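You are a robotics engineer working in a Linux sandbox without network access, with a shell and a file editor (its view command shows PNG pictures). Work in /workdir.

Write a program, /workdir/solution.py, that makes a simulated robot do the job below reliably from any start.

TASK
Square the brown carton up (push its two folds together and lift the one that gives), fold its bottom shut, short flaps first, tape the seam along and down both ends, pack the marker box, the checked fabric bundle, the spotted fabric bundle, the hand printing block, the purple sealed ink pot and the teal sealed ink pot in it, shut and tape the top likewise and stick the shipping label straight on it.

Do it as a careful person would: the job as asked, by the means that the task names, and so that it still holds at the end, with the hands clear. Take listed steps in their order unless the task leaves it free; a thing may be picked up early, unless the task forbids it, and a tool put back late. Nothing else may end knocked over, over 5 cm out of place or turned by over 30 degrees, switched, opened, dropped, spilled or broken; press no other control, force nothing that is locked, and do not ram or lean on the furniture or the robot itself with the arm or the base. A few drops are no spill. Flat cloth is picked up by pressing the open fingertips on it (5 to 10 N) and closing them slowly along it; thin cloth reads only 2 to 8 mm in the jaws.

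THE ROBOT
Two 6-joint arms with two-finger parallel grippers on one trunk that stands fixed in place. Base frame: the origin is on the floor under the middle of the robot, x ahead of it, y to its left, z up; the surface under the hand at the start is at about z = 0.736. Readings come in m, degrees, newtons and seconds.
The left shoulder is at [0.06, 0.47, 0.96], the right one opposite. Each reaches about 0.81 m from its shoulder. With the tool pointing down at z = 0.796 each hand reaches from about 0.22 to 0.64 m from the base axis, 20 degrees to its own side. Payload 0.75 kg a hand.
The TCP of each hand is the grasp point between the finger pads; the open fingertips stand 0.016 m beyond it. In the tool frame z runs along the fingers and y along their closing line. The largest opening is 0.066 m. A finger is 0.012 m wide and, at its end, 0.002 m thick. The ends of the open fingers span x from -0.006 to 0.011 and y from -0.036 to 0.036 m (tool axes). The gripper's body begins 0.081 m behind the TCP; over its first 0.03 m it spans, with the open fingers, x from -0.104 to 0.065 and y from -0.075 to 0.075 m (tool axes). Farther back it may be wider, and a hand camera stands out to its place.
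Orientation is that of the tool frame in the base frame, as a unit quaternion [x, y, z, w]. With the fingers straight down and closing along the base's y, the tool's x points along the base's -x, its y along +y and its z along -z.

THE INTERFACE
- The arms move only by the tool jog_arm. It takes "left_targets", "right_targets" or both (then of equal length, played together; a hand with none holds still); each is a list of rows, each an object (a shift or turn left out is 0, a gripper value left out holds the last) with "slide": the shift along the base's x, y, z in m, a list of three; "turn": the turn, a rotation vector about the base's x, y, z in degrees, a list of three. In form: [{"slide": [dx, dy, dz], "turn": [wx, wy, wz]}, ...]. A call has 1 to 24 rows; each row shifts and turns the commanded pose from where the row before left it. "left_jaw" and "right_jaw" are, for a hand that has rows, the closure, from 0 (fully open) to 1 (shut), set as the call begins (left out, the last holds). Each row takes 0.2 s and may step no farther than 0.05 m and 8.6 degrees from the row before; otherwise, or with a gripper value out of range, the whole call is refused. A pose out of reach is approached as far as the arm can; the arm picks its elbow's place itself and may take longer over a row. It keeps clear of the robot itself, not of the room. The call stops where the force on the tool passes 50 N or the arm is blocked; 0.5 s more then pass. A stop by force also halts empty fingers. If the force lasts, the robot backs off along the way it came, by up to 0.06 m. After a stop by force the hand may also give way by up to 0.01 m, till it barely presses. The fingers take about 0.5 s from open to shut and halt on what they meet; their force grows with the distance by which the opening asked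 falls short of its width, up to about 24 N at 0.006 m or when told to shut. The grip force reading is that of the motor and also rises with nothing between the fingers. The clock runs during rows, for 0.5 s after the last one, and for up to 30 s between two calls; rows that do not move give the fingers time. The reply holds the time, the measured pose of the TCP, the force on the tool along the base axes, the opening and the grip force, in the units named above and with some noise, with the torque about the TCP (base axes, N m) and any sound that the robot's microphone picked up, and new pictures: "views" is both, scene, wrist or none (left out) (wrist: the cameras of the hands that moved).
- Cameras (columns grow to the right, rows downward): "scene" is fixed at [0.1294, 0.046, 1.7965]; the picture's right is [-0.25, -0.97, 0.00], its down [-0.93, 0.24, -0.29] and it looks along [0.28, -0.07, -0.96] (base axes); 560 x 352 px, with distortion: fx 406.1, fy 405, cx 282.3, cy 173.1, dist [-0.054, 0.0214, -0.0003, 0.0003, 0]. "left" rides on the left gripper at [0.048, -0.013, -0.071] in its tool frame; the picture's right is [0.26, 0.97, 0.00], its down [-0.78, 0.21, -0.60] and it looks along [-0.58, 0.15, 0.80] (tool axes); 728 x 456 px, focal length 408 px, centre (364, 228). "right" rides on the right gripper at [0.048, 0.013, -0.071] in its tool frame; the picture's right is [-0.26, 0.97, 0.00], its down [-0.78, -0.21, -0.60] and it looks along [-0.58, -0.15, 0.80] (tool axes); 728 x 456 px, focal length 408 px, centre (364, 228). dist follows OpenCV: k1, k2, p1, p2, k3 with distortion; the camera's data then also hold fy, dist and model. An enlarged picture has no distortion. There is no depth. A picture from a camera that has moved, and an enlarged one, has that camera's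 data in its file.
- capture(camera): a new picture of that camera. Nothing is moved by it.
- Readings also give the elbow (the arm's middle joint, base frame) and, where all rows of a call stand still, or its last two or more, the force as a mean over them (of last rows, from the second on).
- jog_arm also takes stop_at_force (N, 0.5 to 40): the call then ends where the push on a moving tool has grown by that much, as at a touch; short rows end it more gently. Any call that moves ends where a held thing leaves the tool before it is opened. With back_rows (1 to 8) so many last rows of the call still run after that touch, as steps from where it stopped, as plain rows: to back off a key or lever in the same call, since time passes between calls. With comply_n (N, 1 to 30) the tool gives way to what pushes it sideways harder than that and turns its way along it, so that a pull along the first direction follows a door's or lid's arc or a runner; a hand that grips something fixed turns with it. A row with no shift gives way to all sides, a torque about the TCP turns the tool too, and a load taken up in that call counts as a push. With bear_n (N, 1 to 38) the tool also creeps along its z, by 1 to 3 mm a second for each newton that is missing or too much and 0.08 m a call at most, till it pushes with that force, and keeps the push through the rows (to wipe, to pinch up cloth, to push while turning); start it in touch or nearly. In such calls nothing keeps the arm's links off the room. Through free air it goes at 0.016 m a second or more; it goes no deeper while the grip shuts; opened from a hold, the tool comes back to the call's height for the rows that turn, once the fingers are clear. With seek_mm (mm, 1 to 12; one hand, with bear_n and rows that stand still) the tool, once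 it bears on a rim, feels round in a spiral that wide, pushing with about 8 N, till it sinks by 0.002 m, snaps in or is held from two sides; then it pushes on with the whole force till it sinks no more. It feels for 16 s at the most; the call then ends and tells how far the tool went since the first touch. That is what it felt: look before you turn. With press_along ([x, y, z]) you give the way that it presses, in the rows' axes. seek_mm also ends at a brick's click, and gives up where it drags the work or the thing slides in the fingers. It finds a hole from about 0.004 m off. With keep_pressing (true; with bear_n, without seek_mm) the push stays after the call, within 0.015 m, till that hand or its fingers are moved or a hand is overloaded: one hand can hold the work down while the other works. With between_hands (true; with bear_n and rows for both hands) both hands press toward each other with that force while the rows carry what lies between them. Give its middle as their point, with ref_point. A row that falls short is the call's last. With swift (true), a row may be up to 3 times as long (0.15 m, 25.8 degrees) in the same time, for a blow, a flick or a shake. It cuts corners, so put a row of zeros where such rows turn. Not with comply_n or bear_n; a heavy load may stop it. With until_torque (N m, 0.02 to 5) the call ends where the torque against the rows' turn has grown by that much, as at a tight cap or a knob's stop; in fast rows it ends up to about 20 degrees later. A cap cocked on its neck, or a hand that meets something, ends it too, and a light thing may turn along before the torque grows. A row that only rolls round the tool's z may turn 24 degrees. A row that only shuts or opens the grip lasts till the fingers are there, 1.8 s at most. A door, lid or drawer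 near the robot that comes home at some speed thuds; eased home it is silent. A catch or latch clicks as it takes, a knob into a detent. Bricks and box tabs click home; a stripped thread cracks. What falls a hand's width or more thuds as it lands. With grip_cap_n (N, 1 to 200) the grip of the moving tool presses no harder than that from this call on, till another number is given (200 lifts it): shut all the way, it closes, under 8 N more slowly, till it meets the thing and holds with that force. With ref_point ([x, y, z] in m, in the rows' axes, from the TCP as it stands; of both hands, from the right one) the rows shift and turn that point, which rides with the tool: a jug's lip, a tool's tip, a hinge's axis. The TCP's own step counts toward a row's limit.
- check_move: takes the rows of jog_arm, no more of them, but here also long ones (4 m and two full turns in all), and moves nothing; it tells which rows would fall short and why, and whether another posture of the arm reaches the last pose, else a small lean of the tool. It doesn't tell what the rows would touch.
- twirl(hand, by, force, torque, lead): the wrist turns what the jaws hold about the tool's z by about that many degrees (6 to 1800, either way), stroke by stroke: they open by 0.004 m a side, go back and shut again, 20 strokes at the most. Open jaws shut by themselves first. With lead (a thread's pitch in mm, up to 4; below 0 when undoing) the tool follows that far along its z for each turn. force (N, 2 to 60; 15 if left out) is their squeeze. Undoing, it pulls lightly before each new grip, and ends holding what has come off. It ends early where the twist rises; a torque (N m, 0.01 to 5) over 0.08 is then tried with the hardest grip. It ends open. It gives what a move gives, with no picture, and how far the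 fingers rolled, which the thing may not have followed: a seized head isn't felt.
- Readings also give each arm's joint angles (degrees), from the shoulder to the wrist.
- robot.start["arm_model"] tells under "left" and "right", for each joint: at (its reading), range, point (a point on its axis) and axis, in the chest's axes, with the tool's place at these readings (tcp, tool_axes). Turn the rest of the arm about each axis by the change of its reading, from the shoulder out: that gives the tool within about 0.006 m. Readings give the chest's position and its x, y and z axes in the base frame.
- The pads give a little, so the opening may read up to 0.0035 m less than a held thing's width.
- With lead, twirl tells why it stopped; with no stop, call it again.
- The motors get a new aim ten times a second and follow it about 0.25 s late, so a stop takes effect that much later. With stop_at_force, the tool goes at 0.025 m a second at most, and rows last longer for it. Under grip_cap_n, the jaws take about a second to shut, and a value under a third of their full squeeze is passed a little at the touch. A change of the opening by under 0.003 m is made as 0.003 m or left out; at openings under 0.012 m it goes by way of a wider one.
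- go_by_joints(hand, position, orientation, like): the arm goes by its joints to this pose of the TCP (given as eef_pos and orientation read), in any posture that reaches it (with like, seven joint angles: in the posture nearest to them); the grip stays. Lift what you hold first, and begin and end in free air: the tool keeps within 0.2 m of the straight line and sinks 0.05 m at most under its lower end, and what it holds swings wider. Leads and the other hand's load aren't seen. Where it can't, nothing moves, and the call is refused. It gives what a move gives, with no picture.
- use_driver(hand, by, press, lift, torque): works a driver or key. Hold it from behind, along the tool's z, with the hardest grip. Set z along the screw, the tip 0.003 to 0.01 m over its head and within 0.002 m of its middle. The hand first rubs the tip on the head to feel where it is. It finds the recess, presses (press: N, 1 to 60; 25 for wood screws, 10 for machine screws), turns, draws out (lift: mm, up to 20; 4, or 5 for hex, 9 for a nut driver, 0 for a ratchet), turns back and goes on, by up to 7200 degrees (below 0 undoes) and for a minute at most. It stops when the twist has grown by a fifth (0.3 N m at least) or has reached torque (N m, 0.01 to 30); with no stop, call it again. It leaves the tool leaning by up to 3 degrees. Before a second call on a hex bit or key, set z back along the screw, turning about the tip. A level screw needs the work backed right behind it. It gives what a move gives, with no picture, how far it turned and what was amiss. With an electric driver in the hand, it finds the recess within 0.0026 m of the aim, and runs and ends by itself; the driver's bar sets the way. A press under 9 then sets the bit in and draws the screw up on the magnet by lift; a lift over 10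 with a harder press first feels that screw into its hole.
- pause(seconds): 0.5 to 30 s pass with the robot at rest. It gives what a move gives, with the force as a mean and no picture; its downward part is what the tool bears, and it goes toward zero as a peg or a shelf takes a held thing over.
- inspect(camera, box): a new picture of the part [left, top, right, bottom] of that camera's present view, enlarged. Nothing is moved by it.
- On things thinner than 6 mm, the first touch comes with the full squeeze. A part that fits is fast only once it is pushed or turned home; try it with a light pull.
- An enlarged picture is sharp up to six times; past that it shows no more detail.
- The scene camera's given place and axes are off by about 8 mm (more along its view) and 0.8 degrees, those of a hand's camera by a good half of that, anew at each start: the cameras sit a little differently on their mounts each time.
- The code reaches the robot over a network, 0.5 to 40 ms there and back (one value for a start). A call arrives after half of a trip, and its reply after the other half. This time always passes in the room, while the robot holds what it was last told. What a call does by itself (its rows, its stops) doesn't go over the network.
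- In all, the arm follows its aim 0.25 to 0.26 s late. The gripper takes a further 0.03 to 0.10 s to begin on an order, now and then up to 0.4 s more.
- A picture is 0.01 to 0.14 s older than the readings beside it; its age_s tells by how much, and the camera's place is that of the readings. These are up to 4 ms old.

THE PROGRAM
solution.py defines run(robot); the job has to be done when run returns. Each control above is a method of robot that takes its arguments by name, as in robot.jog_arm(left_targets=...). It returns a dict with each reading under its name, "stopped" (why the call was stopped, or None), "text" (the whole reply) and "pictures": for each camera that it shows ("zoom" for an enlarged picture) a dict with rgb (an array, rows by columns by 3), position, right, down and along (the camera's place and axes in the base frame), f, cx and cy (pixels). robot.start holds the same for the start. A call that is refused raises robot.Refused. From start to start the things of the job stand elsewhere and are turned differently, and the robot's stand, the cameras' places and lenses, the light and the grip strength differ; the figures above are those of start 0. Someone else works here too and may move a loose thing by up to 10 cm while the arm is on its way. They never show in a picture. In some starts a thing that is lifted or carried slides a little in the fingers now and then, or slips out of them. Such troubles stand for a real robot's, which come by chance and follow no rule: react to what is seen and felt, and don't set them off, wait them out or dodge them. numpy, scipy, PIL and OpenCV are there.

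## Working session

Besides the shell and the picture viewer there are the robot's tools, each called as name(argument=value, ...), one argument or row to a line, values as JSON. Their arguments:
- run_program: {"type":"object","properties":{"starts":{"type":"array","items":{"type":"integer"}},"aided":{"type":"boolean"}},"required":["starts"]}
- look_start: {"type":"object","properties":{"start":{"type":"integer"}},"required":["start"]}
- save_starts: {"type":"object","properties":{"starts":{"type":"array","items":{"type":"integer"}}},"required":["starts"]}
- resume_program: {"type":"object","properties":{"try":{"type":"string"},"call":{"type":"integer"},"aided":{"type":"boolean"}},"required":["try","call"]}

Start 0 reads:
clock: 0.0
left_eef_pos: [0.4166, 0.3572, 1.0287]
left_orientation: [0.0, 1.0, 0.003, -0.008]
left_ft_force: [0.0, 0.2, -0.4]
left_ft_torque: [0.02, 0.03, -0.02]
left_opening: 0.066
left_grip_force: 0.0
left_joint angles: [17.6, 3.7, 0.0, 91.5, -0.1, 85.8, 17.5]
left_elbow: [0.1351, 0.446, 1.256]
right_eef_pos: [0.2834, -0.0506, 1.0562]
right_orientation: [-0.003, 1.0, -0.008, -0.004]
right_ft_force: [-0.1, 0.8, 0.6]
right_ft_torque: [-0.01, -0.01, -0.02]
right_opening: 0.066
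right_grip_force: 0.2
right_joint angles: [61.9, 25.6, 0.0, 54.6, 0.0, 100.9, 61.6]
right_elbow: [0.1459, -0.308, 1.2049]
chest position: [0.0, -0.0001, 0.96]
chest axes: [[1.0, 0.0, 0.0], [0.0, 1.0, 0.0], [0.0, 0.0, 1.0]]
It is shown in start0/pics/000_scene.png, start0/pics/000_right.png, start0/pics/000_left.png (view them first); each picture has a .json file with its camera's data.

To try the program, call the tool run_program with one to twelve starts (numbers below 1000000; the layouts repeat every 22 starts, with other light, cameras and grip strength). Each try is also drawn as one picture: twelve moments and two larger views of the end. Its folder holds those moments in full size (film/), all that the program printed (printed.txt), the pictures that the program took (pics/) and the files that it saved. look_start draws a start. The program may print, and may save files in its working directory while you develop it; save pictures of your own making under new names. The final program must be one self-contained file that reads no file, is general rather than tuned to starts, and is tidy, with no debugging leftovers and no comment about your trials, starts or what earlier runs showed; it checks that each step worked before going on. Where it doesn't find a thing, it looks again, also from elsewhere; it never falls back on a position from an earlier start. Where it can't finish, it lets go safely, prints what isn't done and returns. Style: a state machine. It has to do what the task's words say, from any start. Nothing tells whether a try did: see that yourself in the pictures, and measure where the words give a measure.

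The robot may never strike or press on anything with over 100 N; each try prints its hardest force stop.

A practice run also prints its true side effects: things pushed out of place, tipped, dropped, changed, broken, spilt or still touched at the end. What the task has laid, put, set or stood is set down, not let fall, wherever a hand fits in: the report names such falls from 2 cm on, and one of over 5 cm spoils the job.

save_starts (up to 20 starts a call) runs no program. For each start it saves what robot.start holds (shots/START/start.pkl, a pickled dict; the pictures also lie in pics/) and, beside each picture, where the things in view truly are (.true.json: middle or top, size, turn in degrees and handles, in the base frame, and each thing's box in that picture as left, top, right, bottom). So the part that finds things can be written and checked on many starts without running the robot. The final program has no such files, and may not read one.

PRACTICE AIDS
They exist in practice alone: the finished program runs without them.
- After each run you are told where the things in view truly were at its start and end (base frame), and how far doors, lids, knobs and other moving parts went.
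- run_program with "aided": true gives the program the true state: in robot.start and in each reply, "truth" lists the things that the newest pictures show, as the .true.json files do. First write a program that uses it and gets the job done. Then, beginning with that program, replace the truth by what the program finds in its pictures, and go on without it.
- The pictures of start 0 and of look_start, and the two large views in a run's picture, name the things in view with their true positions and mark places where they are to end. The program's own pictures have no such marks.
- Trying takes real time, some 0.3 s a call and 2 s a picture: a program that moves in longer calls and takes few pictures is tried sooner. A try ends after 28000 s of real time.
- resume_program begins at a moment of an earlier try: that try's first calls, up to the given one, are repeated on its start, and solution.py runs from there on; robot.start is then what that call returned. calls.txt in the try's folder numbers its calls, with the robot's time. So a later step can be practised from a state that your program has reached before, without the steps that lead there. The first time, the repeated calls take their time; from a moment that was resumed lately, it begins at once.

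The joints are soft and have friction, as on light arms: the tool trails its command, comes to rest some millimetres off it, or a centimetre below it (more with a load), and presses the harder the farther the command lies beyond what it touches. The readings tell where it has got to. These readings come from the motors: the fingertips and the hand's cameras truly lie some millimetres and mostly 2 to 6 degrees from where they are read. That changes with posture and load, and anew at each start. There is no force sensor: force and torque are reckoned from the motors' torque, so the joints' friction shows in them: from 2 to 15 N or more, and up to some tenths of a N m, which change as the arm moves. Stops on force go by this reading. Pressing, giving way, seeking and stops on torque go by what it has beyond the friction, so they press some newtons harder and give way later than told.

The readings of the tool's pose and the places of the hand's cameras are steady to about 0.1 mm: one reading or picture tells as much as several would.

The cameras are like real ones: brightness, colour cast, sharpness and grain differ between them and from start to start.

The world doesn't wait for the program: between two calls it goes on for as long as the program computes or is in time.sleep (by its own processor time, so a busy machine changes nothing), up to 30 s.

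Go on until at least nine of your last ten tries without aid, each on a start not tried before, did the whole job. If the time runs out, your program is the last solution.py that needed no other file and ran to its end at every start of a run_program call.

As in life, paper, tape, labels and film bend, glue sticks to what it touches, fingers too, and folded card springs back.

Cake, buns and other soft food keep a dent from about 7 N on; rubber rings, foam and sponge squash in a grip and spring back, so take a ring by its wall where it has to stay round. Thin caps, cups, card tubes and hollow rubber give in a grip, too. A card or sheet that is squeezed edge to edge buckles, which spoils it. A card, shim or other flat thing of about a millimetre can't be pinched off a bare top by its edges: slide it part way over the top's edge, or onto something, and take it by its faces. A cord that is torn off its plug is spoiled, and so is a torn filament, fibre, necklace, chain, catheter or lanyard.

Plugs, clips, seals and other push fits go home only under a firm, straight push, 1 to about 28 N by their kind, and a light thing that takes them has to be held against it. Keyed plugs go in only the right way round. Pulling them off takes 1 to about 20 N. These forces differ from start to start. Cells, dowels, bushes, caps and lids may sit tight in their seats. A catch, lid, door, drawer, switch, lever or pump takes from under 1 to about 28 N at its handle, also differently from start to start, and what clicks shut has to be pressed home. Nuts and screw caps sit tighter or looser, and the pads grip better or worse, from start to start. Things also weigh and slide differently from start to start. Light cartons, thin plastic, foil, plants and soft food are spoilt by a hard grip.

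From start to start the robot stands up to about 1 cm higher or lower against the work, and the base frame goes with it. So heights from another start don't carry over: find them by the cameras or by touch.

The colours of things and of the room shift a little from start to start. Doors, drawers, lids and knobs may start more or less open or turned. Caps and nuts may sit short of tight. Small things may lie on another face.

```bash
cd /workdir; ls -laR . | head -50; cat start0/pics/*.json; nproc; free -g; python3 -c "import numpy, scipy, cv2, PIL, sys; print(sys.version, numpy.__version__, scipy.__version__, cv2.__version__, PIL.__version__)"
```

```text
.:
total 16
drwxr-xr-x  4 agent agent 4096 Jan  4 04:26 .
drwxr-xr-x 22 root  root  4096 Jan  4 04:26 ..
drwxr-xr-x  2 agent agent 4096 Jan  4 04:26 pics
drwxr-xr-x  3 agent agent 4096 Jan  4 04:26 start0

./pics:
total 8
drwxr-xr-x 2 agent agent 4096 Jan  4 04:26 .
drwxr-xr-x 4 agent agent 4096 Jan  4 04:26 ..

./start0:
total 12
drwxr-xr-x 3 agent agent 4096 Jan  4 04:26 .
drwxr-xr-x 4 agent agent 4096 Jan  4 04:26 ..
drwxr-xr-x 2 agent agent 4096 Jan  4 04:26 pics

./start0/pics:
total 1160
drwxr-xr-x 2 agent agent   4096 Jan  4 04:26 .
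drwxr-xr-x 3 agent agent   4096 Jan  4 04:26 ..
-rw-r--r-- 1 agent agent    195 Jan  1  1970 000_left.json
-rw-r--r-- 1 agent agent 443592 Jan  1  1970 000_left.png
-rw-r--r-- 1 agent agent    199 Jan  1  1970 000_right.json
-rw-r--r-- 1 agent agent 424416 Jan  1  1970 000_right.png
-rw-r--r-- 1 agent agent    276 Jan  1  1970 000_scene.json
-rw-r--r-- 1 agent agent 294508 Jan  1  1970 000_scene.png
{"position": [0.3694, 0.3435, 1.1], "right": [-0.2556, 0.9667, 0.0105], "down": [0.7846, 0.2011, 0.5865], "along": [0.5648, 0.1582, -0.8099], "f": 408.5, "cx": 364.0, "cy": 228.0, "age_s": 0.038}{"position": [0.2354, -0.0368, 1.1275], "right": [0.2503, 0.9681, -0.0167], "down": [0.7819, -0.1919, 0.5931], "along": [0.571, -0.1615, -0.805], "f": 408.5, "cx": 364.0, "cy": 228.0, "age_s": 0.023}{"position": [0.1294, 0.046, 1.7965], "right": [-0.2503, -0.9682, 0.0], "down": [-0.9254, 0.2393, -0.2938], "along": [0.2845, -0.0736, -0.9559], "f": 406.1, "cx": 282.3, "cy": 173.1, "fy": 405.0, "dist": [-0.054, 0.0214, -0.0003, 0.0003, 0], "model": "radial", "age_s": 0.077}2
               total        used        free      shared  buff/cache   available
Mem:               3           0           3           0           0           3
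Swap:              0           0           0
3.13.15 (main, Aug  5 2026, 12:25:43) [GCC 15.3.0] 2.3.5 1.16.1 4.12.0 12.3.0
```

View /workdir/start0/pics/000_scene.png

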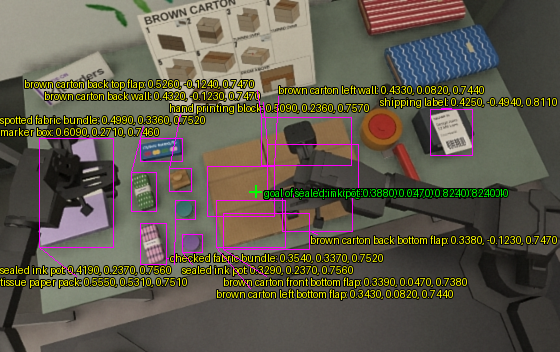

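View /workdir/start0/pics/000_right.png

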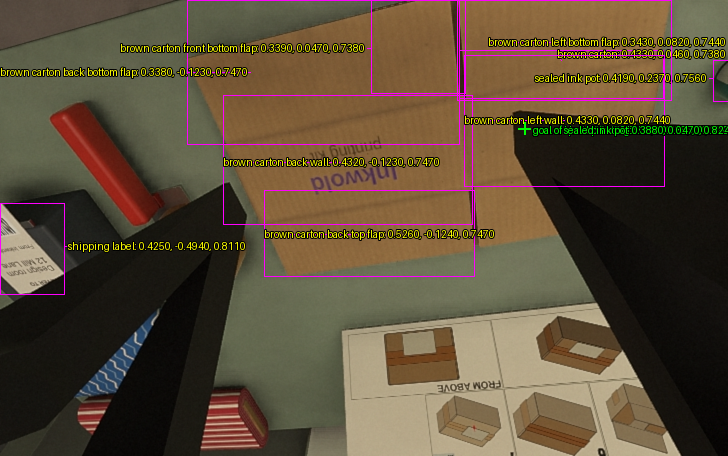

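View /workdir/start0/pics/000_left.png

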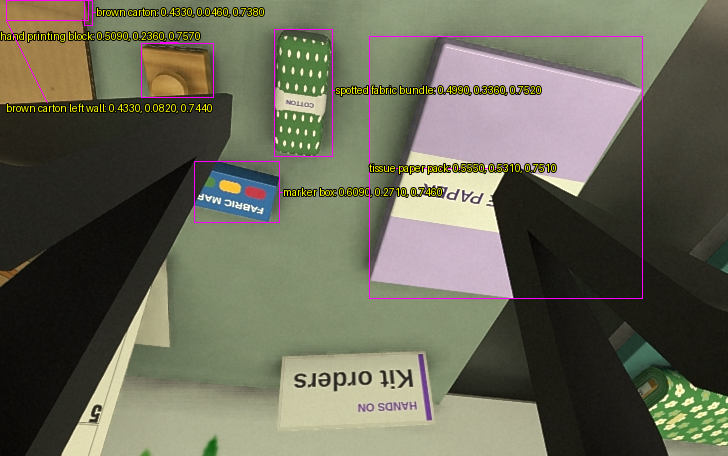

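save_starts(
  starts=[0,1,2,3,4,5,6,7,8,9,10,11,12,13,14,15,16,17,18,19],
)

```text
shots/0: start.pkl, pics/000_scene.true.json, pics/000_right.true.json, pics/000_left.true.json
shots/1: start.pkl, pics/000_scene.true.json, pics/000_right.true.json, pics/000_left.true.json
shots/2: start.pkl, pics/000_scene.true.json, pics/000_right.true.json, pics/000_left.true.json
shots/3: start.pkl, pics/000_scene.true.json, pics/000_right.true.json, pics/000_left.true.json
shots/4: start.pkl, pics/000_scene.true.json, pics/000_right.true.json, pics/000_left.true.json
shots/5: start.pkl, pics/000_scene.true.json, pics/000_right.true.json, pics/000_left.true.json
shots/6: start.pkl, pics/000_scene.true.json, pics/000_right.true.json, pics/000_left.true.json
shots/7: start.pkl, pics/000_scene.true.json, pics/000_right.true.json, pics/000_left.true.json
shots/8: start.pkl, pics/000_scene.true.json, pics/000_right.true.json, pics/000_left.true.json
shots/9: start.pkl, pics/000_scene.true.json, pics/000_right.true.json, pics/000_left.true.json
shots/10: start.pkl, pics/000_scene.true.json, pics/000_right.true.json, pics/000_left.true.json
shots/11: start.pkl, pics/000_scene.true.json, pics/000_right.true.json, pics/000_left.true.json
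shots/12: start.pkl, pics/000_scene.true.json, pics/000_right.true.json, pics/000_left.true.json
shots/13: start.pkl, pics/000_scene.true.json, pics/000_right.true.json, pics/000_left.true.json
shots/14: start.pkl, pics/000_scene.true.json, pics/000_right.true.json, pics/000_left.true.json
shots/15: start.pkl, pics/000_scene.true.json, pics/000_right.true.json, pics/000_left.true.json
shots/16: start.pkl, pics/000_scene.true.json, pics/000_right.true.json, pics/000_left.true.json
shots/17: start.pkl, pics/000_scene.true.json, pics/000_right.true.json, pics/000_left.true.json
shots/18: start.pkl, pics/000_scene.true.json, pics/000_right.true.json, pics/000_left.true.json
shots/19: start.pkl, pics/000_scene.true.json, pics/000_right.true.json, pics/000_left.true.json
```

```bash
cd /workdir; ls shots/0 shots/0/pics; cat shots/0/pics/000_scene.true.json; echo; python3 -c "
import pickle
d=pickle.load(open('shots/0/start.pkl','rb'))
for k,v in d.items():
    if k!='pictures': print(k, ':', v)
for k,v in d['pictures'].items():
    print(k, {a:(b if a!='rgb' else b.shape) for a,b in v.items()})
"
```

```text
shots/0:
pics
start.pkl

shots/0/pics:
000_left.json
000_left.png
000_left.true.json
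000_right.json
000_right.png
000_right.true.json
000_scene.json
000_scene.png
000_scene.true.json
{"time_s": 0.0, "things": [{"name": "brown carton", "centre": [0.433, 0.046, 0.738], "size": [0.24, 0.101, 0.004], "yaw": -90.0, "tilt": 0, "foot_top_z": [0.736, 0.739]}, {"name": "marker box", "centre": [0.609, 0.271, 0.746], "size": [0.11, 0.045, 0.02], "yaw": -94.0, "tilt": 0, "foot_top_z": [0.736, 0.756], "box": [140, 138, 182, 161]}, {"name": "brown carton inside", "top": [0.388, 0.047, 0.824], "size": [0.228, 0.158], "yaw": -90.0}, {"name": "checked fabric bundle", "centre": [0.354, 0.337, 0.752], "size": [0.042, 0.1, 0.032], "yaw": -85.0, "tilt": 0, "foot_top_z": [0.736, 0.768], "box": [140, 223, 166, 264]}, {"name": "spotted fabric bundle", "centre": [0.499, 0.336, 0.752], "size": [0.042, 0.1, 0.032], "yaw": -85.0, "tilt": 0, "foot_top_z": [0.736, 0.768], "box": [131, 172, 156, 211]}, {"name": "hand printing block", "centre": [0.509, 0.236, 0.757], "size": [0.048, 0.048, 0.043], "yaw": -82.0, "tilt": 0, "foot_top_z": [0.736, 0.779], "box": [169, 168, 191, 191]}, {"name": "sealed ink pot", "centre": [0.329, 0.237, 0.756], "size": [0.044, 0.044, 0.041], "yaw": -70.0, "tilt": 0, "foot_top_z": [0.736, 0.777], "box": [182, 234, 202, 252]}, {"name": "sealed ink pot", "centre": [0.419, 0.237, 0.756], "size": [0.044, 0.044, 0.041], "yaw": -70.0, "tilt": 0, "foot_top_z": [0.736, 0.777], "box": [175, 200, 195, 219]}, {"name": "shipping label", "centre": [0.425, -0.494, 0.811], "size": [0.076, 0.114, 0.0], "yaw": -90.0, "tilt": 0, "foot_top_z": [0.81, 0.812], "box": [430, 109, 472, 155]}, {"name": "brown carton back bottom flap", "centre": [0.338, -0.123, 0.747], "handles": [[0.303, -0.162, 0.747]], "moves": "turns", "axis": [-0.01, -1.0, 0.0], "pivot": [0.381, -0.123, 0.747],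 "now": 0.0, "shut_open": [90.0, 0.0], "box": [282, 195, 352, 231]}, {"name": "brown carton front bottom flap", "centre": [0.339, 0.047, 0.738], "handles": [[0.304, 0.086, 0.738]], "moves": "turns", "axis": [0.01, 1.0, 0.0], "pivot": [0.382, 0.047, 0.738], "now": 0.0, "shut_open": [90.0, 0.0], "box": [223, 213, 309, 249]}, {"name": "brown carton left bottom flap", "centre": [0.343, 0.082, 0.744], "handles": [[0.308, 0.055, 0.745]], "moves": "turns", "axis": [-0.01, -1.0, 0.03], "pivot": [0.386, 0.082, 0.744], "now": 0.0, "shut_open": [90.0, 0.0], "box": [216, 200, 285, 247]}, {"name": "brown carton back wall", "centre": [0.432, -0.123, 0.747], "moves": "turns", "axis": [-1.0, 0.01, 0.0], "pivot": [0.431, -0.243, 0.745], "now": 178.0, "shut_open": [90.0, 0.0], "box": [267, 144, 358, 196]}, {"name": "tissue paper pack", "centre": [0.555, 0.531, 0.751], "size": [0.18, 0.26, 0.03], "yaw": -88.0, "tilt": 0, "foot_top_z": [0.736, 0.766], "box": [39, 138, 113, 247]}, {"name": "brown carton left wall", "centre": [0.433, 0.082, 0.744], "moves": "turns", "axis": [-1.0, 0.01, 0.0], "pivot": [0.433, -0.003, 0.746], "now": 2.0, "shut_open": [90.0, 0.0], "box": [207, 166, 274, 216]}, {"name": "brown carton back top flap", "centre": [0.526, -0.124, 0.747], "handles": [[0.561, -0.124, 0.747]], "moves": "turns", "axis": [0.01, 1.0, 0.0], "pivot": [0.483, -0.124, 0.747], "now": 0.0, "shut_open": [90.0, 0.0], "box": [261, 117, 351, 165]}]}
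stopped : None
text : clock: 0.0
left_eef_pos: [0.4166, 0.3572, 1.0287]
left_orientation: [0.0, 1.0, 0.003, -0.008]
left_ft_force: [0.0, 0.2, -0.4]
left_ft_torque: [0.02, 0.03, -0.02]
left_opening: 0.066
left_grip_force: 0.0
left_joint angles: [17.6, 3.7, 0.0, 91.5, -0.1, 85.8, 17.5]
left_elbow: [0.1351, 0.446, 1.256]
right_eef_pos: [0.2834, -0.0506, 1.0562]
right_orientation: [-0.003, 1.0, -0.008, -0.004]
right_ft_force: [-0.1, 0.8, 0.6]
right_ft_torque: [-0.01, -0.01, -0.02]
right_opening: 0.066
right_grip_force: 0.2
right_joint angles: [61.9, 25.6, 0.0, 54.6, 0.0, 100.9, 61.6]
right_elbow: [0.1459, -0.308, 1.2049]
chest position: [0.0, -0.0001, 0.96]
chest axes: [[1.0, 0.0, 0.0], [0.0, 1.0, 0.0], [0.0, 0.0, 1.0]]
clock : 0.0
left_eef_pos : [0.4166, 0.3572, 1.0287]
left_orientation : [0.0, 1.0, 0.003, -0.008]
left_ft_force : [0.0, 0.2, -0.4]
left_ft_torque : [0.02, 0.03, -0.02]
left_opening : 0.066
left_grip_force : 0.0
left_joint angles : [17.6, 3.7, 0.0, 91.5, -0.1, 85.8, 17.5]
left_elbow : [0.1351, 0.446, 1.256]
right_eef_pos : [0.2834, -0.0506, 1.0562]
right_orientation : [-0.003, 1.0, -0.008, -0.004]
right_ft_force : [-0.1, 0.8, 0.6]
right_ft_torque : [-0.01, -0.01, -0.02]
right_opening : 0.066
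right_grip_force : 0.2
right_joint angles : [61.9, 25.6, 0.0, 54.6, 0.0, 100.9, 61.6]
right_elbow : [0.1459, -0.308, 1.2049]
chest position : [0.0, -0.0001, 0.96]
chest axes : [[1.0, 0.0, 0.0], [0.0, 1.0, 0.0], [0.0, 0.0, 1.0]]
arm_model : {'left': {'at': [17.58, 3.66, 0.0, 91.54, -0.06, 85.77, 17.49], 'range': [[-175.0, 175.0], [-104.0, 70.0], [0.0, 0.0], [2.0, 178.0], [-175.0, 175.0], [-105.0, 126.0], [-175.0, 175.0]], 'point': [[0.06, 0.47, -0.048], [0.06, 0.47, 0.0], [0.06, 0.47, 0.0], [0.1349, 0.4463, 0.2956], [0.3248, 0.3861, 0.2774], [0.4197, 0.356, 0.2684], [0.4181, 0.3567, 0.1637]], 'axis': [[0.0, 0.0, -1.0], [0.3021, 0.9533, 0.0], [0.0, 0.0, 0.0], [0.3021, 0.9533, 0.0], [-0.9494, 0.3008, 0.0907], [0.3022, 0.9533, 0.0011], [0.0159, -0.0062, 0.9999]], 'slides': [False, False, False, False, False, False, False], 'tcp': [0.4166, 0.3572, 0.0687], 'tool_axes': [[-0.9999, 0.0009, 0.0151], [0.001, 1.0, 0.0061], [-0.0151, 0.0062, -0.9999]]}, 'right': {'at': [61.95, 25.57, 0.0, 54.63, 0.04, 100.85, 61.61], 'range': [[-175.0, 175.0], [-104.0, 70.0], [0.0, 0.0], [2.0, 178.0], [-175.0, 175.0], [-105.0, 126.0], [-175.0, 175.0]], 'point': [[0.06, -0.47, -0.0481], [0.06, -0.47, 0.0], [0.06, -0.47, 0.0], [0.1462, -0.3083, 0.2449], [0.2388, -0.1344, 0.279], [0.2852, -0.0474, 0.296], [0.2842, -0.0491, 0.1913]], 'axis': [[0.0, 0.0, 1.0], [-0.8825, 0.4703, 0.0], [0.0, 0.0, 0.0], [-0.8825, 0.4703, 0.0], [0.4634, 0.8696, 0.1702], [-0.8826, 0.4702, 0.0006], [-0.0092, -0.0159, -0.9998]], 'slides': [False, False, False, False, False, False, False], 'tcp': [0.2834, -0.0506, 0.0963], 'tool_axes': [[-1.0, -0.0051, 0.0084], [-0.0053, 0.9999, -0.0159], [-0.0084, -0.0159, -0.9998]]}}
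scene {'position': array([0.1294, 0.046 , 1.7965]), 'right': array([-0.2503, -0.9682,  0.    ]), 'down': array([-0.9254,  0.2393, -0.2938]), 'along': array([ 0.2845, -0.0736, -0.9559]), 'f': 406.1, 'cx': 282.3, 'cy': 173.1, 'fy': 405.0, 'dist': array([-0.054 ,  0.0214, -0.0003,  0.0003,  0.    ]), 'model': 'radial', 'age_s': 0.077, 'rgb': (352, 560, 3)}
right {'position': array([ 0.2354, -0.0368,  1.1275]), 'right': array([ 0.2503,  0.9681, -0.0167]), 'down': array([ 0.7819, -0.1919,  0.5931]), 'along': array([ 0.571 , -0.1615, -0.805 ]), 'f': 408.5, 'cx': 364.0, 'cy': 228.0, 'age_s': 0.023, 'rgb': (456, 728, 3)}
left {'position': array([0.3694, 0.3435, 1.1   ]), 'right': array([-0.2556,  0.9667,  0.0105]), 'down': array([0.7846, 0.2011, 0.5865]), 'along': array([ 0.5648,  0.1582, -0.8099]), 'f': 408.5, 'cx': 364.0, 'cy': 228.0, 'age_s': 0.038, 'rgb': (456, 728, 3)}
```

```bash
cd /workdir; mkdir -p tmp; python3 -c "
import pickle, numpy as np, cv2
ims=[]
for s in range(20):
    d=pickle.load(open(f'shots/{s}/start.pkl','rb'))
    im=d['pictures']['scene']['rgb'].copy()
    cv2.putText(im,str(s),(5,25),cv2.FONT_HERSHEY_SIMPLEX,0.8,(255,255,0),2)
    ims.append(im)
for k in range(2):
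    a=ims[k*10:k*10+10]+[np.zeros_like(ims[0])]*2
    g=np.vstack([np.hstack(a[i*3:i*3+3]) for i in range(4)])
    cv2.imwrite(f'tmp/grid{k}.png',g[:,:,::-1])
d=pickle.load(open('shots/0/start.pkl','rb'))
cv2.imwrite('tmp/s0.png',cv2.resize(d['pictures']['scene']['rgb'][:,:,::-1],None,fx=3,fy=3,interpolation=cv2.INTER_CUBIC))
"
python3 - <<'E'
import json
for s in range(20):
    t=json.load(open(f'/workdir/shots/{s}/pics/000_scene.true.json'))['things']
    print(s, [(x['name'].replace('brown ','').replace('fabric bundle','').replace('sealed ',''),x.get('centre',x.get('top')),x.get('yaw'),x.get('size') if 'carton' in x['name'] else '') for x in t if 'flap' not in x['name'] and 'wall' not in x['name'] and ('carton' in x['name'] or 'label' in x['name'] or 'tape' in x['name'])])
E
```

```text
0 [('carton', [0.433, 0.046, 0.738], -90.0, [0.24, 0.101, 0.004]), ('carton inside', [0.388, 0.047, 0.824], -90.0, [0.228, 0.158]), ('shipping label', [0.425, -0.494, 0.811], -90.0, '')]
1 [('carton', [0.454, 0.067, 0.736], -85.0, [0.24, 0.101, 0.004]), ('carton inside', [0.41, 0.064, 0.822], -85.0, [0.228, 0.158]), ('shipping label', [0.492, -0.471, 0.809], -85.0, '')]
2 [('carton', [0.464, 0.062, 0.736], -87.0, [0.24, 0.101, 0.004]), ('carton inside', [0.419, 0.059, 0.823], -87.0, [0.228, 0.158]), ('shipping label', [0.488, -0.478, 0.809], -87.0, '')]
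3 [('carton', [0.456, 0.062, 0.742], -102.0, [0.24, 0.101, 0.004]), ('carton inside', [0.412, 0.071, 0.829], -102.0, [0.228, 0.158]), ('shipping label', [0.462, -0.485, 0.816], -81.0, '')]
4 [('carton', [0.362, 0.085, 0.733], -79.0, [0.24, 0.101, 0.004]), ('carton inside', [0.318, 0.076, 0.82], -79.0, [0.228, 0.158]), ('shipping label', [0.523, -0.508, 0.807], -67.0, '')]
5 [('carton', [0.456, 0.044, 0.735], -91.0, [0.24, 0.101, 0.004]), ('carton inside', [0.412, 0.045, 0.821], -91.0, [0.228, 0.158]), ('shipping label', [0.44, -0.496, 0.808], -91.0, '')]
6 [('carton', [0.458, 0.027, 0.739], -95.0, [0.24, 0.101, 0.004]), ('carton inside', [0.413, 0.031, 0.825], -95.0, [0.228, 0.158]), ('shipping label', [0.404, -0.51, 0.812], -95.0, '')]
7 [('carton', [0.445, 0.024, 0.74], -93.0, [0.24, 0.101, 0.004]), ('carton inside', [0.4, 0.026, 0.826], -93.0, [0.228, 0.158]), ('shipping label', [0.413, -0.515, 0.813], -93.0, '')]
8 [('carton', [0.433, 0.107, 0.745], -84.0, [0.24, 0.101, 0.004]), ('carton inside', [0.389, 0.102, 0.832], -84.0, [0.228, 0.158]), ('shipping label', [0.483, -0.431, 0.818], -84.0, '')]
9 [('carton', [0.428, 0.06, 0.734], -74.0, [0.24, 0.101, 0.004]), ('carton inside', [0.385, 0.047, 0.821], -74.0, [0.228, 0.158]), ('shipping label', [0.428, -0.524, 0.807], -76.0, '')]
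10 [('carton', [0.443, 0.031, 0.739], -107.0, [0.24, 0.101, 0.004]), ('carton inside', [0.4, 0.044, 0.826], -107.0, [0.228, 0.158]), ('shipping label', [0.402, -0.558, 0.812], -87.0, '')]
11 [('carton', [0.414, 0.019, 0.733], -104.0, [0.24, 0.101, 0.004]), ('carton inside', [0.371, 0.029, 0.82], -104.0, [0.228, 0.158]), ('shipping label', [0.339, -0.547, 0.807], -104.0, '')]
12 [('carton', [0.443, 0.05, 0.737], -95.0, [0.24, 0.101, 0.004]), ('carton inside', [0.399, 0.054, 0.823], -95.0, [0.228, 0.158]), ('shipping label', [0.4, -0.496, 0.81], -99.0, '')]
13 [('carton', [0.461, 0.088, 0.744], -82.0, [0.24, 0.101, 0.004]), ('carton inside', [0.417, 0.082, 0.831], -82.0, [0.228, 0.158]), ('shipping label', [0.616, -0.44, 0.817], -111.0, '')]
14 [('carton', [0.394, 0.055, 0.732], -79.0, [0.24, 0.101, 0.004]), ('carton inside', [0.35, 0.047, 0.819], -79.0, [0.228, 0.158]), ('shipping label', [0.498, -0.502, 0.805], -89.0, '')]
15 [('carton', [0.468, 0.003, 0.737], -96.0, [0.24, 0.101, 0.004]), ('carton inside', [0.423, 0.007, 0.823], -96.0, [0.228, 0.158]), ('shipping label', [0.41, -0.534, 0.81], -96.0, '')]
16 [('carton', [0.451, 0.045, 0.735], -92.0, [0.24, 0.101, 0.004]), ('carton inside', [0.407, 0.046, 0.821], -92.0, [0.228, 0.158]), ('shipping label', [0.429, -0.495, 0.808], -92.0, '')]
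17 [('carton', [0.421, -0.04, 0.736], -84.0, [0.24, 0.101, 0.004]), ('carton inside', [0.377, -0.045, 0.823], -84.0, [0.228, 0.158]), ('shipping label', [0.41, -0.586, 0.809], -67.0, '')]
18 [('carton', [0.445, 0.008, 0.736], -95.0, [0.24, 0.101, 0.004]), ('carton inside', [0.401, 0.012, 0.822], -95.0, [0.228, 0.158]), ('shipping label', [0.39, -0.529, 0.809], -95.0, '')]
19 [('carton', [0.453, 0.072, 0.745], -89.0, [0.24, 0.101, 0.004]), ('carton inside', [0.408, 0.071, 0.832], -89.0, [0.228, 0.158]), ('shipping label', [0.459, -0.468, 0.818], -89.0, '')]
```

View /workdir/tmp/s0.png

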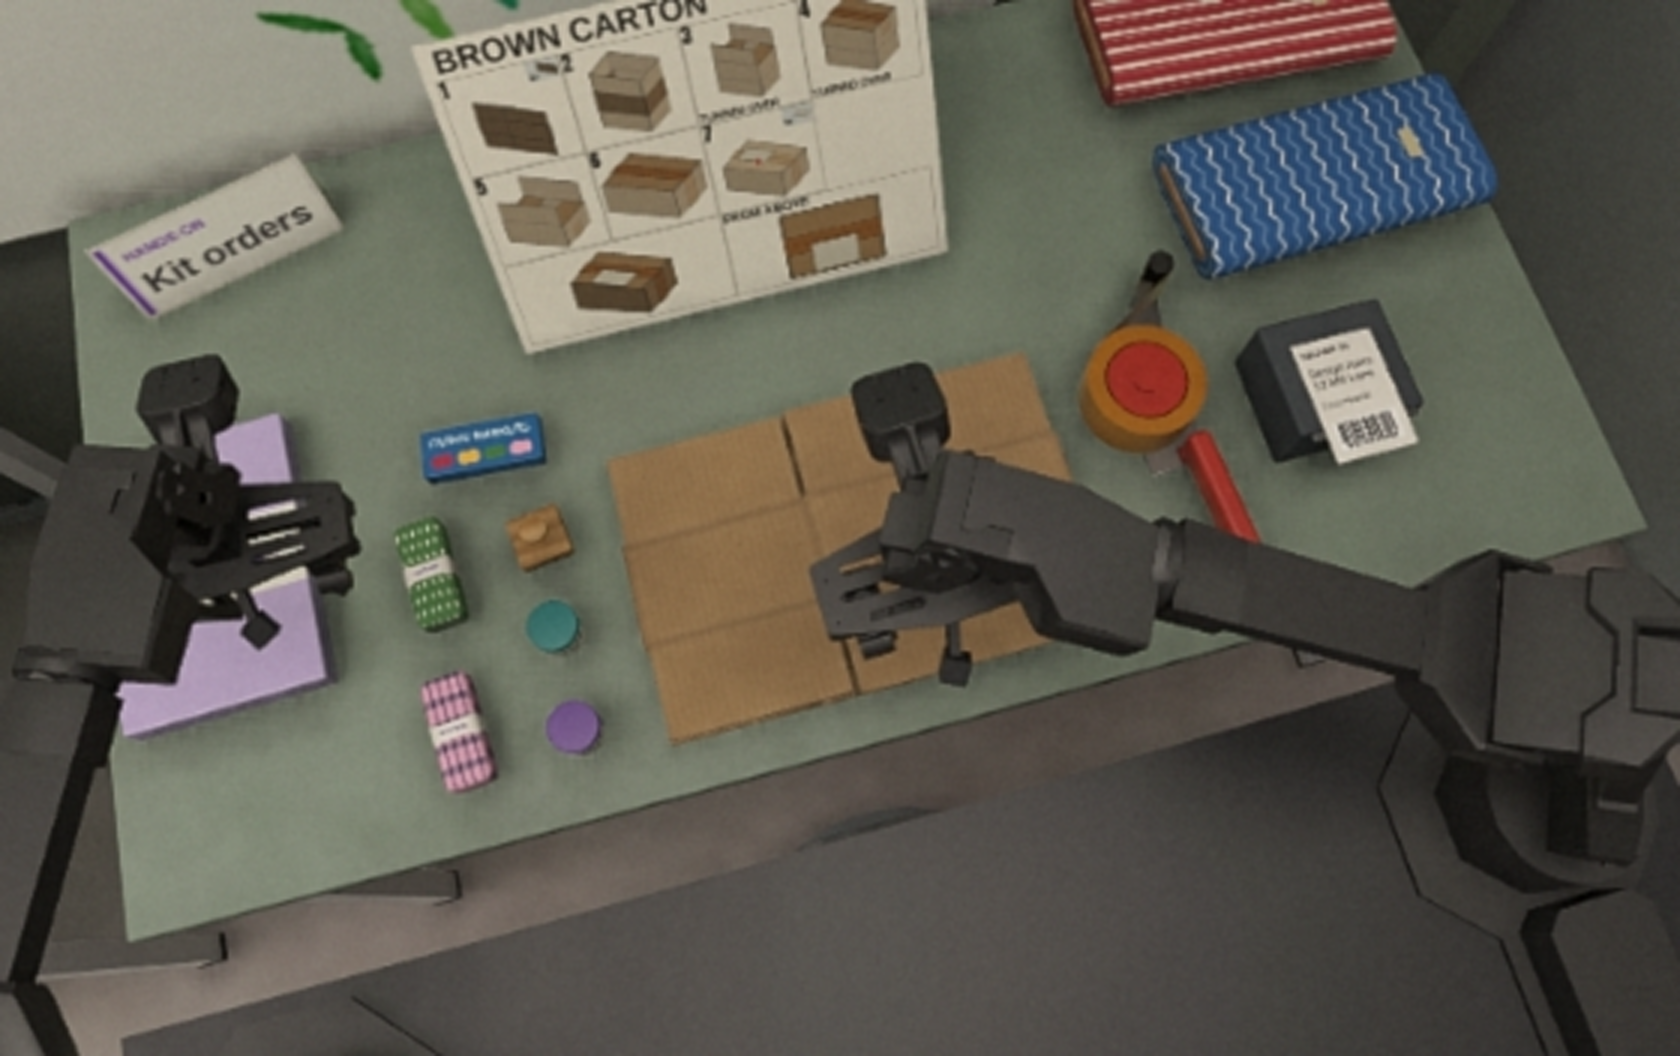

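View /workdir/tmp/grid0.png

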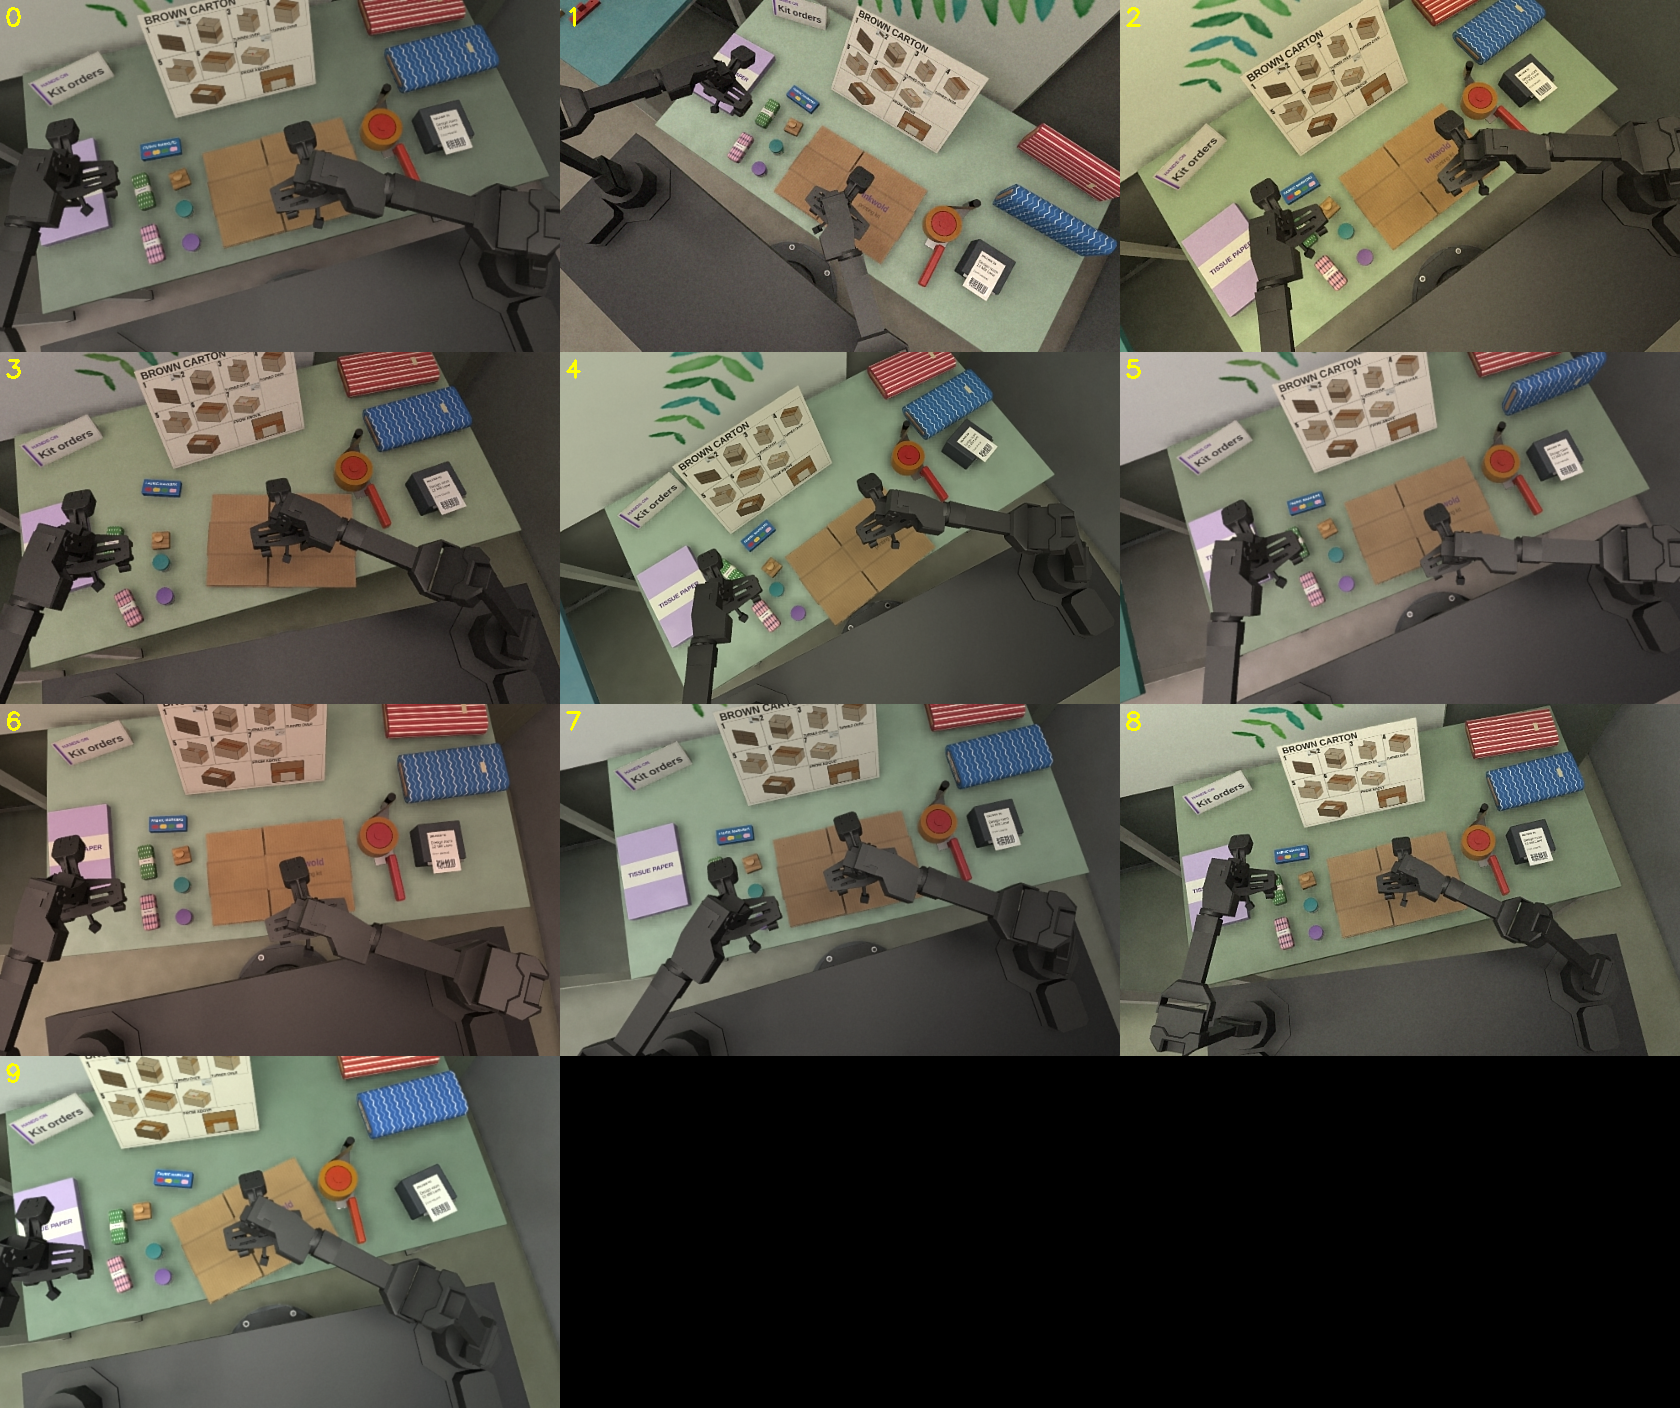

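```bash
cd /workdir; cat > solution.py <<'E'
import numpy as np, cv2, json
def save(name, p):
    cv2.imwrite(name+'.png', p['rgb'][:,:,::-1])
def run(robot):
    print(robot.start.get('truth'))
    r=robot.jog_arm(left_targets=[{"slide":[-0.03,0.04,0.01]}]*4, right_targets=[{"slide":[0,-0.045,0.02]}]*4)
    print(r['text'])
    r=robot.jog_arm(right_targets=[{"slide":[-0.008,-0.045,0.0]}]*9,views='both')
    print(r['text'])
    print(r.get('truth'))
    for box in ([140,20,260,100],[220,10,330,90],[150,60,320,130],[260,20,430,120]):
        r=robot.inspect(camera='scene',box=box)
        print(r['text'], r['pictures']['zoom']['rgb'].shape)
    for box in ([340,80,440,170],[400,80,500,170],[200,110,380,250]):
        r=robot.inspect(camera='scene',box=box)
        print(r['text'], r['pictures']['zoom']['rgb'].shape)
    print([a for a in dir(robot) if not a.startswith('_')])
E
```

```text
(no output)
```

run_program(
  starts=[8],
  aided=true,
)

```text
start 8: the program crashed; ended at 0 s after 1 calls; force stops 0; side effects: none; picture: runs/002_start8/film.png
truly, at the start (base frame, m): brown carton middle [0.433, 0.107, 0.745], turned -84.0 degrees; marker box middle [0.584, 0.348, 0.753], turned -88.0 degrees; brown carton inside top [0.389, 0.102, 0.832], turned -84.0 degrees; checked fabric bundle middle [0.324, 0.387, 0.759], turned -79.0 degrees; spotted fabric bundle middle [0.468, 0.402, 0.759], turned -79.0 degrees; hand printing block middle [0.488, 0.303, 0.765], turned -76.0 degrees; sealed ink pot middle [0.309, 0.285, 0.764], turned -64.0 degrees; sealed ink pot middle [0.399, 0.294, 0.764], turned -64.0 degrees; shipping label middle [0.483, -0.431, 0.818], turned -84.0 degrees; brown carton back bottom flap middle [0.357,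 -0.072, 0.755], turned to 0.0 degrees (shut 90.0, open 0.0); brown carton back wall middle [0.45, -0.062, 0.755], turned to 178.0 degrees (shut 90.0, open 0.0); brown carton front bottom flap middle [0.34, 0.097, 0.745], turned to 0.0 degrees (shut 90.0, open 0.0); brown carton left bottom flap middle [0.34, 0.133, 0.752], turned to 0.0 degrees (shut 90.0, open 0.0); brown carton left wall middle [0.429, 0.142, 0.752], turned to 2.0 degrees (shut 90.0, open 0.0); brown carton back top flap middle [0.544, -0.053, 0.755], turned to 0.0 degrees (shut 90.0, open 0.0); brown carton front top flap middle [0.526, 0.116, 0.745], turned to 0.0 degrees (shut 90.0, open 0.0)
truly, at the end (base frame, m): brown carton middle [0.433, 0.107, 0.745], turned -84.0 degrees; marker box middle [0.584, 0.348, 0.753], turned -88.0 degrees; brown carton inside top [0.389, 0.102, 0.832], turned -84.0 degrees; checked fabric bundle middle [0.324, 0.387, 0.759], turned -79.0 degrees; spotted fabric bundle middle [0.468, 0.402, 0.759], turned -79.0 degrees; hand printing block middle [0.488, 0.303, 0.765], turned -76.0 degrees; sealed ink pot middle [0.309, 0.285, 0.764], turned -64.0 degrees; sealed ink pot middle [0.399, 0.294, 0.764], turned -64.0 degrees; shipping label middle [0.483, -0.431, 0.818], turned -84.0 degrees; brown carton back bottom flap middle [0.357, -0.072, 0.755], turned to 0.0 degrees (shut 90.0, open 0.0); brown carton back wall middle [0.45, -0.062, 0.755], turned to 178.0 degrees (shut 90.0, open 0.0); brown carton front bottom flap middle [0.34, 0.097, 0.745], turned to 0.0 degrees (shut 90.0, open 0.0); brown carton left bottom flap middle [0.34, 0.133, 0.752], turned to 0.0 degrees (shut 90.0, open 0.0); brown carton left wall middle [0.429, 0.142, 0.752], turned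 to 2.0 degrees (shut 90.0, open 0.0); brown carton back top flap middle [0.544, -0.053, 0.755], turned to 0.0 degrees (shut 90.0, open 0.0); brown carton front top flap middle [0.526, 0.116, 0.745], turned to 0.0 degrees (shut 90.0, open 0.0)
truly, parts that move: brown carton back bottom flap turns from 90 (shut) to 0 (open) degrees: 0 at the start, 0 to 0 on the way, 0 at the end; brown carton back wall turns from 90 (shut) to 0 (open) degrees: 178 at the start, 178 to 178 on the way, 178 at the end; brown carton front bottom flap turns from 90 (shut) to 0 (open) degrees: 0 at the start, 0 to 0 on the way, 0 at the end; brown carton left bottom flap turns from 90 (shut) to 0 (open) degrees: 0 at the start, 0 to 0 on the way, 0 at the end; brown carton left wall turns from 90 (shut) to 0 (open) degrees: 2 at the start, 2 to 2 on the way, 2 at the end; brown carton back top flap turns from 90 (shut) to 0 (open) degrees: 0 at the start, 0 to 0 on the way, 0 at the end; brown carton front top flap turns from 90 (shut) to 0 (open) degrees: 0 at the start, 0 to 0 on the way, 0 at the end
-64.0, 'tilt': 0, 'foot_top_z': [0.743, 0.784]}, {'name': 'sealed ink pot', 'centre': [0.399, 0.294, 0.764], 'size': [0.044, 0.044, 0.041], 'yaw': -64.0, 'tilt': 0, 'foot_top_z': [0.743, 0.784]}, {'name': 'shipping label', 'centre': [0.483, -0.431, 0.818], 'size': [0.076, 0.114, 0.0], 'yaw': -84.0, 'tilt': 0, 'foot_top_z': [0.818, 0.819]}, {'name': 'brown carton back bottom flap', 'centre': [0.357, -0.072, 0.755], 'handles': [[0.326, -0.114, 0.755]], 'moves': 'turns', 'axis': [0.1, -0.99, 0.0], 'pivot': [0.4, -0.067, 0.755], 'now': 0.0, 'shut_open': [90.0, 0.0]}, {'name': 'brown carton back wall', 'centre': [0.45, -0.062, 0.755], 'moves': 'turns', 'axis': [-0.99, -0.1, 0.0], 'pivot': [0.462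, -0.182, 0.753], 'now': 178.0, 'shut_open': [90.0, 0.0]}, {'name': 'brown carton front bottom flap', 'centre': [0.34, 0.097, 0.745], 'handles': [[0.301, 0.133, 0.745]], 'moves': 'turns', 'axis': [-0.1, 0.99, 0.0], 'pivot': [0.383, 0.102, 0.745], 'now': 0.0, 'shut_open': [90.0, 0.0]}, {'name': 'brown carton left bottom flap', 'centre': [0.34, 0.133, 0.752], 'handles': [[0.308, 0.102, 0.753]], 'moves': 'turns', 'axis': [0.1, -0.99, 0.03], 'pivot': [0.383, 0.137, 0.752], 'now': 0.0, 'shut_open': [90.0, 0.0]}, {'name': 'brown carton left wall', 'centre': [0.429, 0.142, 0.752], 'moves': 'turns', 'axis': [-0.99, -0.1, 0.0], 'pivot': [0.438, 0.057, 0.753], 'now': 2.0, 'shut_open': [90.0, 0.0]}, {'name': 'brown carton back top flap', 'centre': [0.544, -0.053, 0.755], 'handles': [[0.578, -0.049, 0.755]], 'moves': 'turns', 'axis': [-0.1, 0.99, 0.0], 'pivot': [0.501, -0.057, 0.755], 'now': 0.0, 'shut_open': [90.0, 0.0]}, {'name': 'brown carton front top flap', 'centre': [0.526, 0.116, 0.745], 'handles': [[0.561, 0.12, 0.745]], 'moves': 'turns', 'axis': [0.1, -0.99, 0.0], 'pivot': [0.483, 0.112, 0.745], 'now': 0.0, 'shut_open': [90.0, 0.0]}]
Traceback (most recent call last):
  File "solution.py", line 6, in run
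    r=robot.jog_arm(left_targets=[{"slide":[-0.03,0.04,0.01]}]*4, right_targets=[{"slide":[0,-0.045,0.02]}]*4)
Refused: row 1 steps farther than a row can; nothing moved
```

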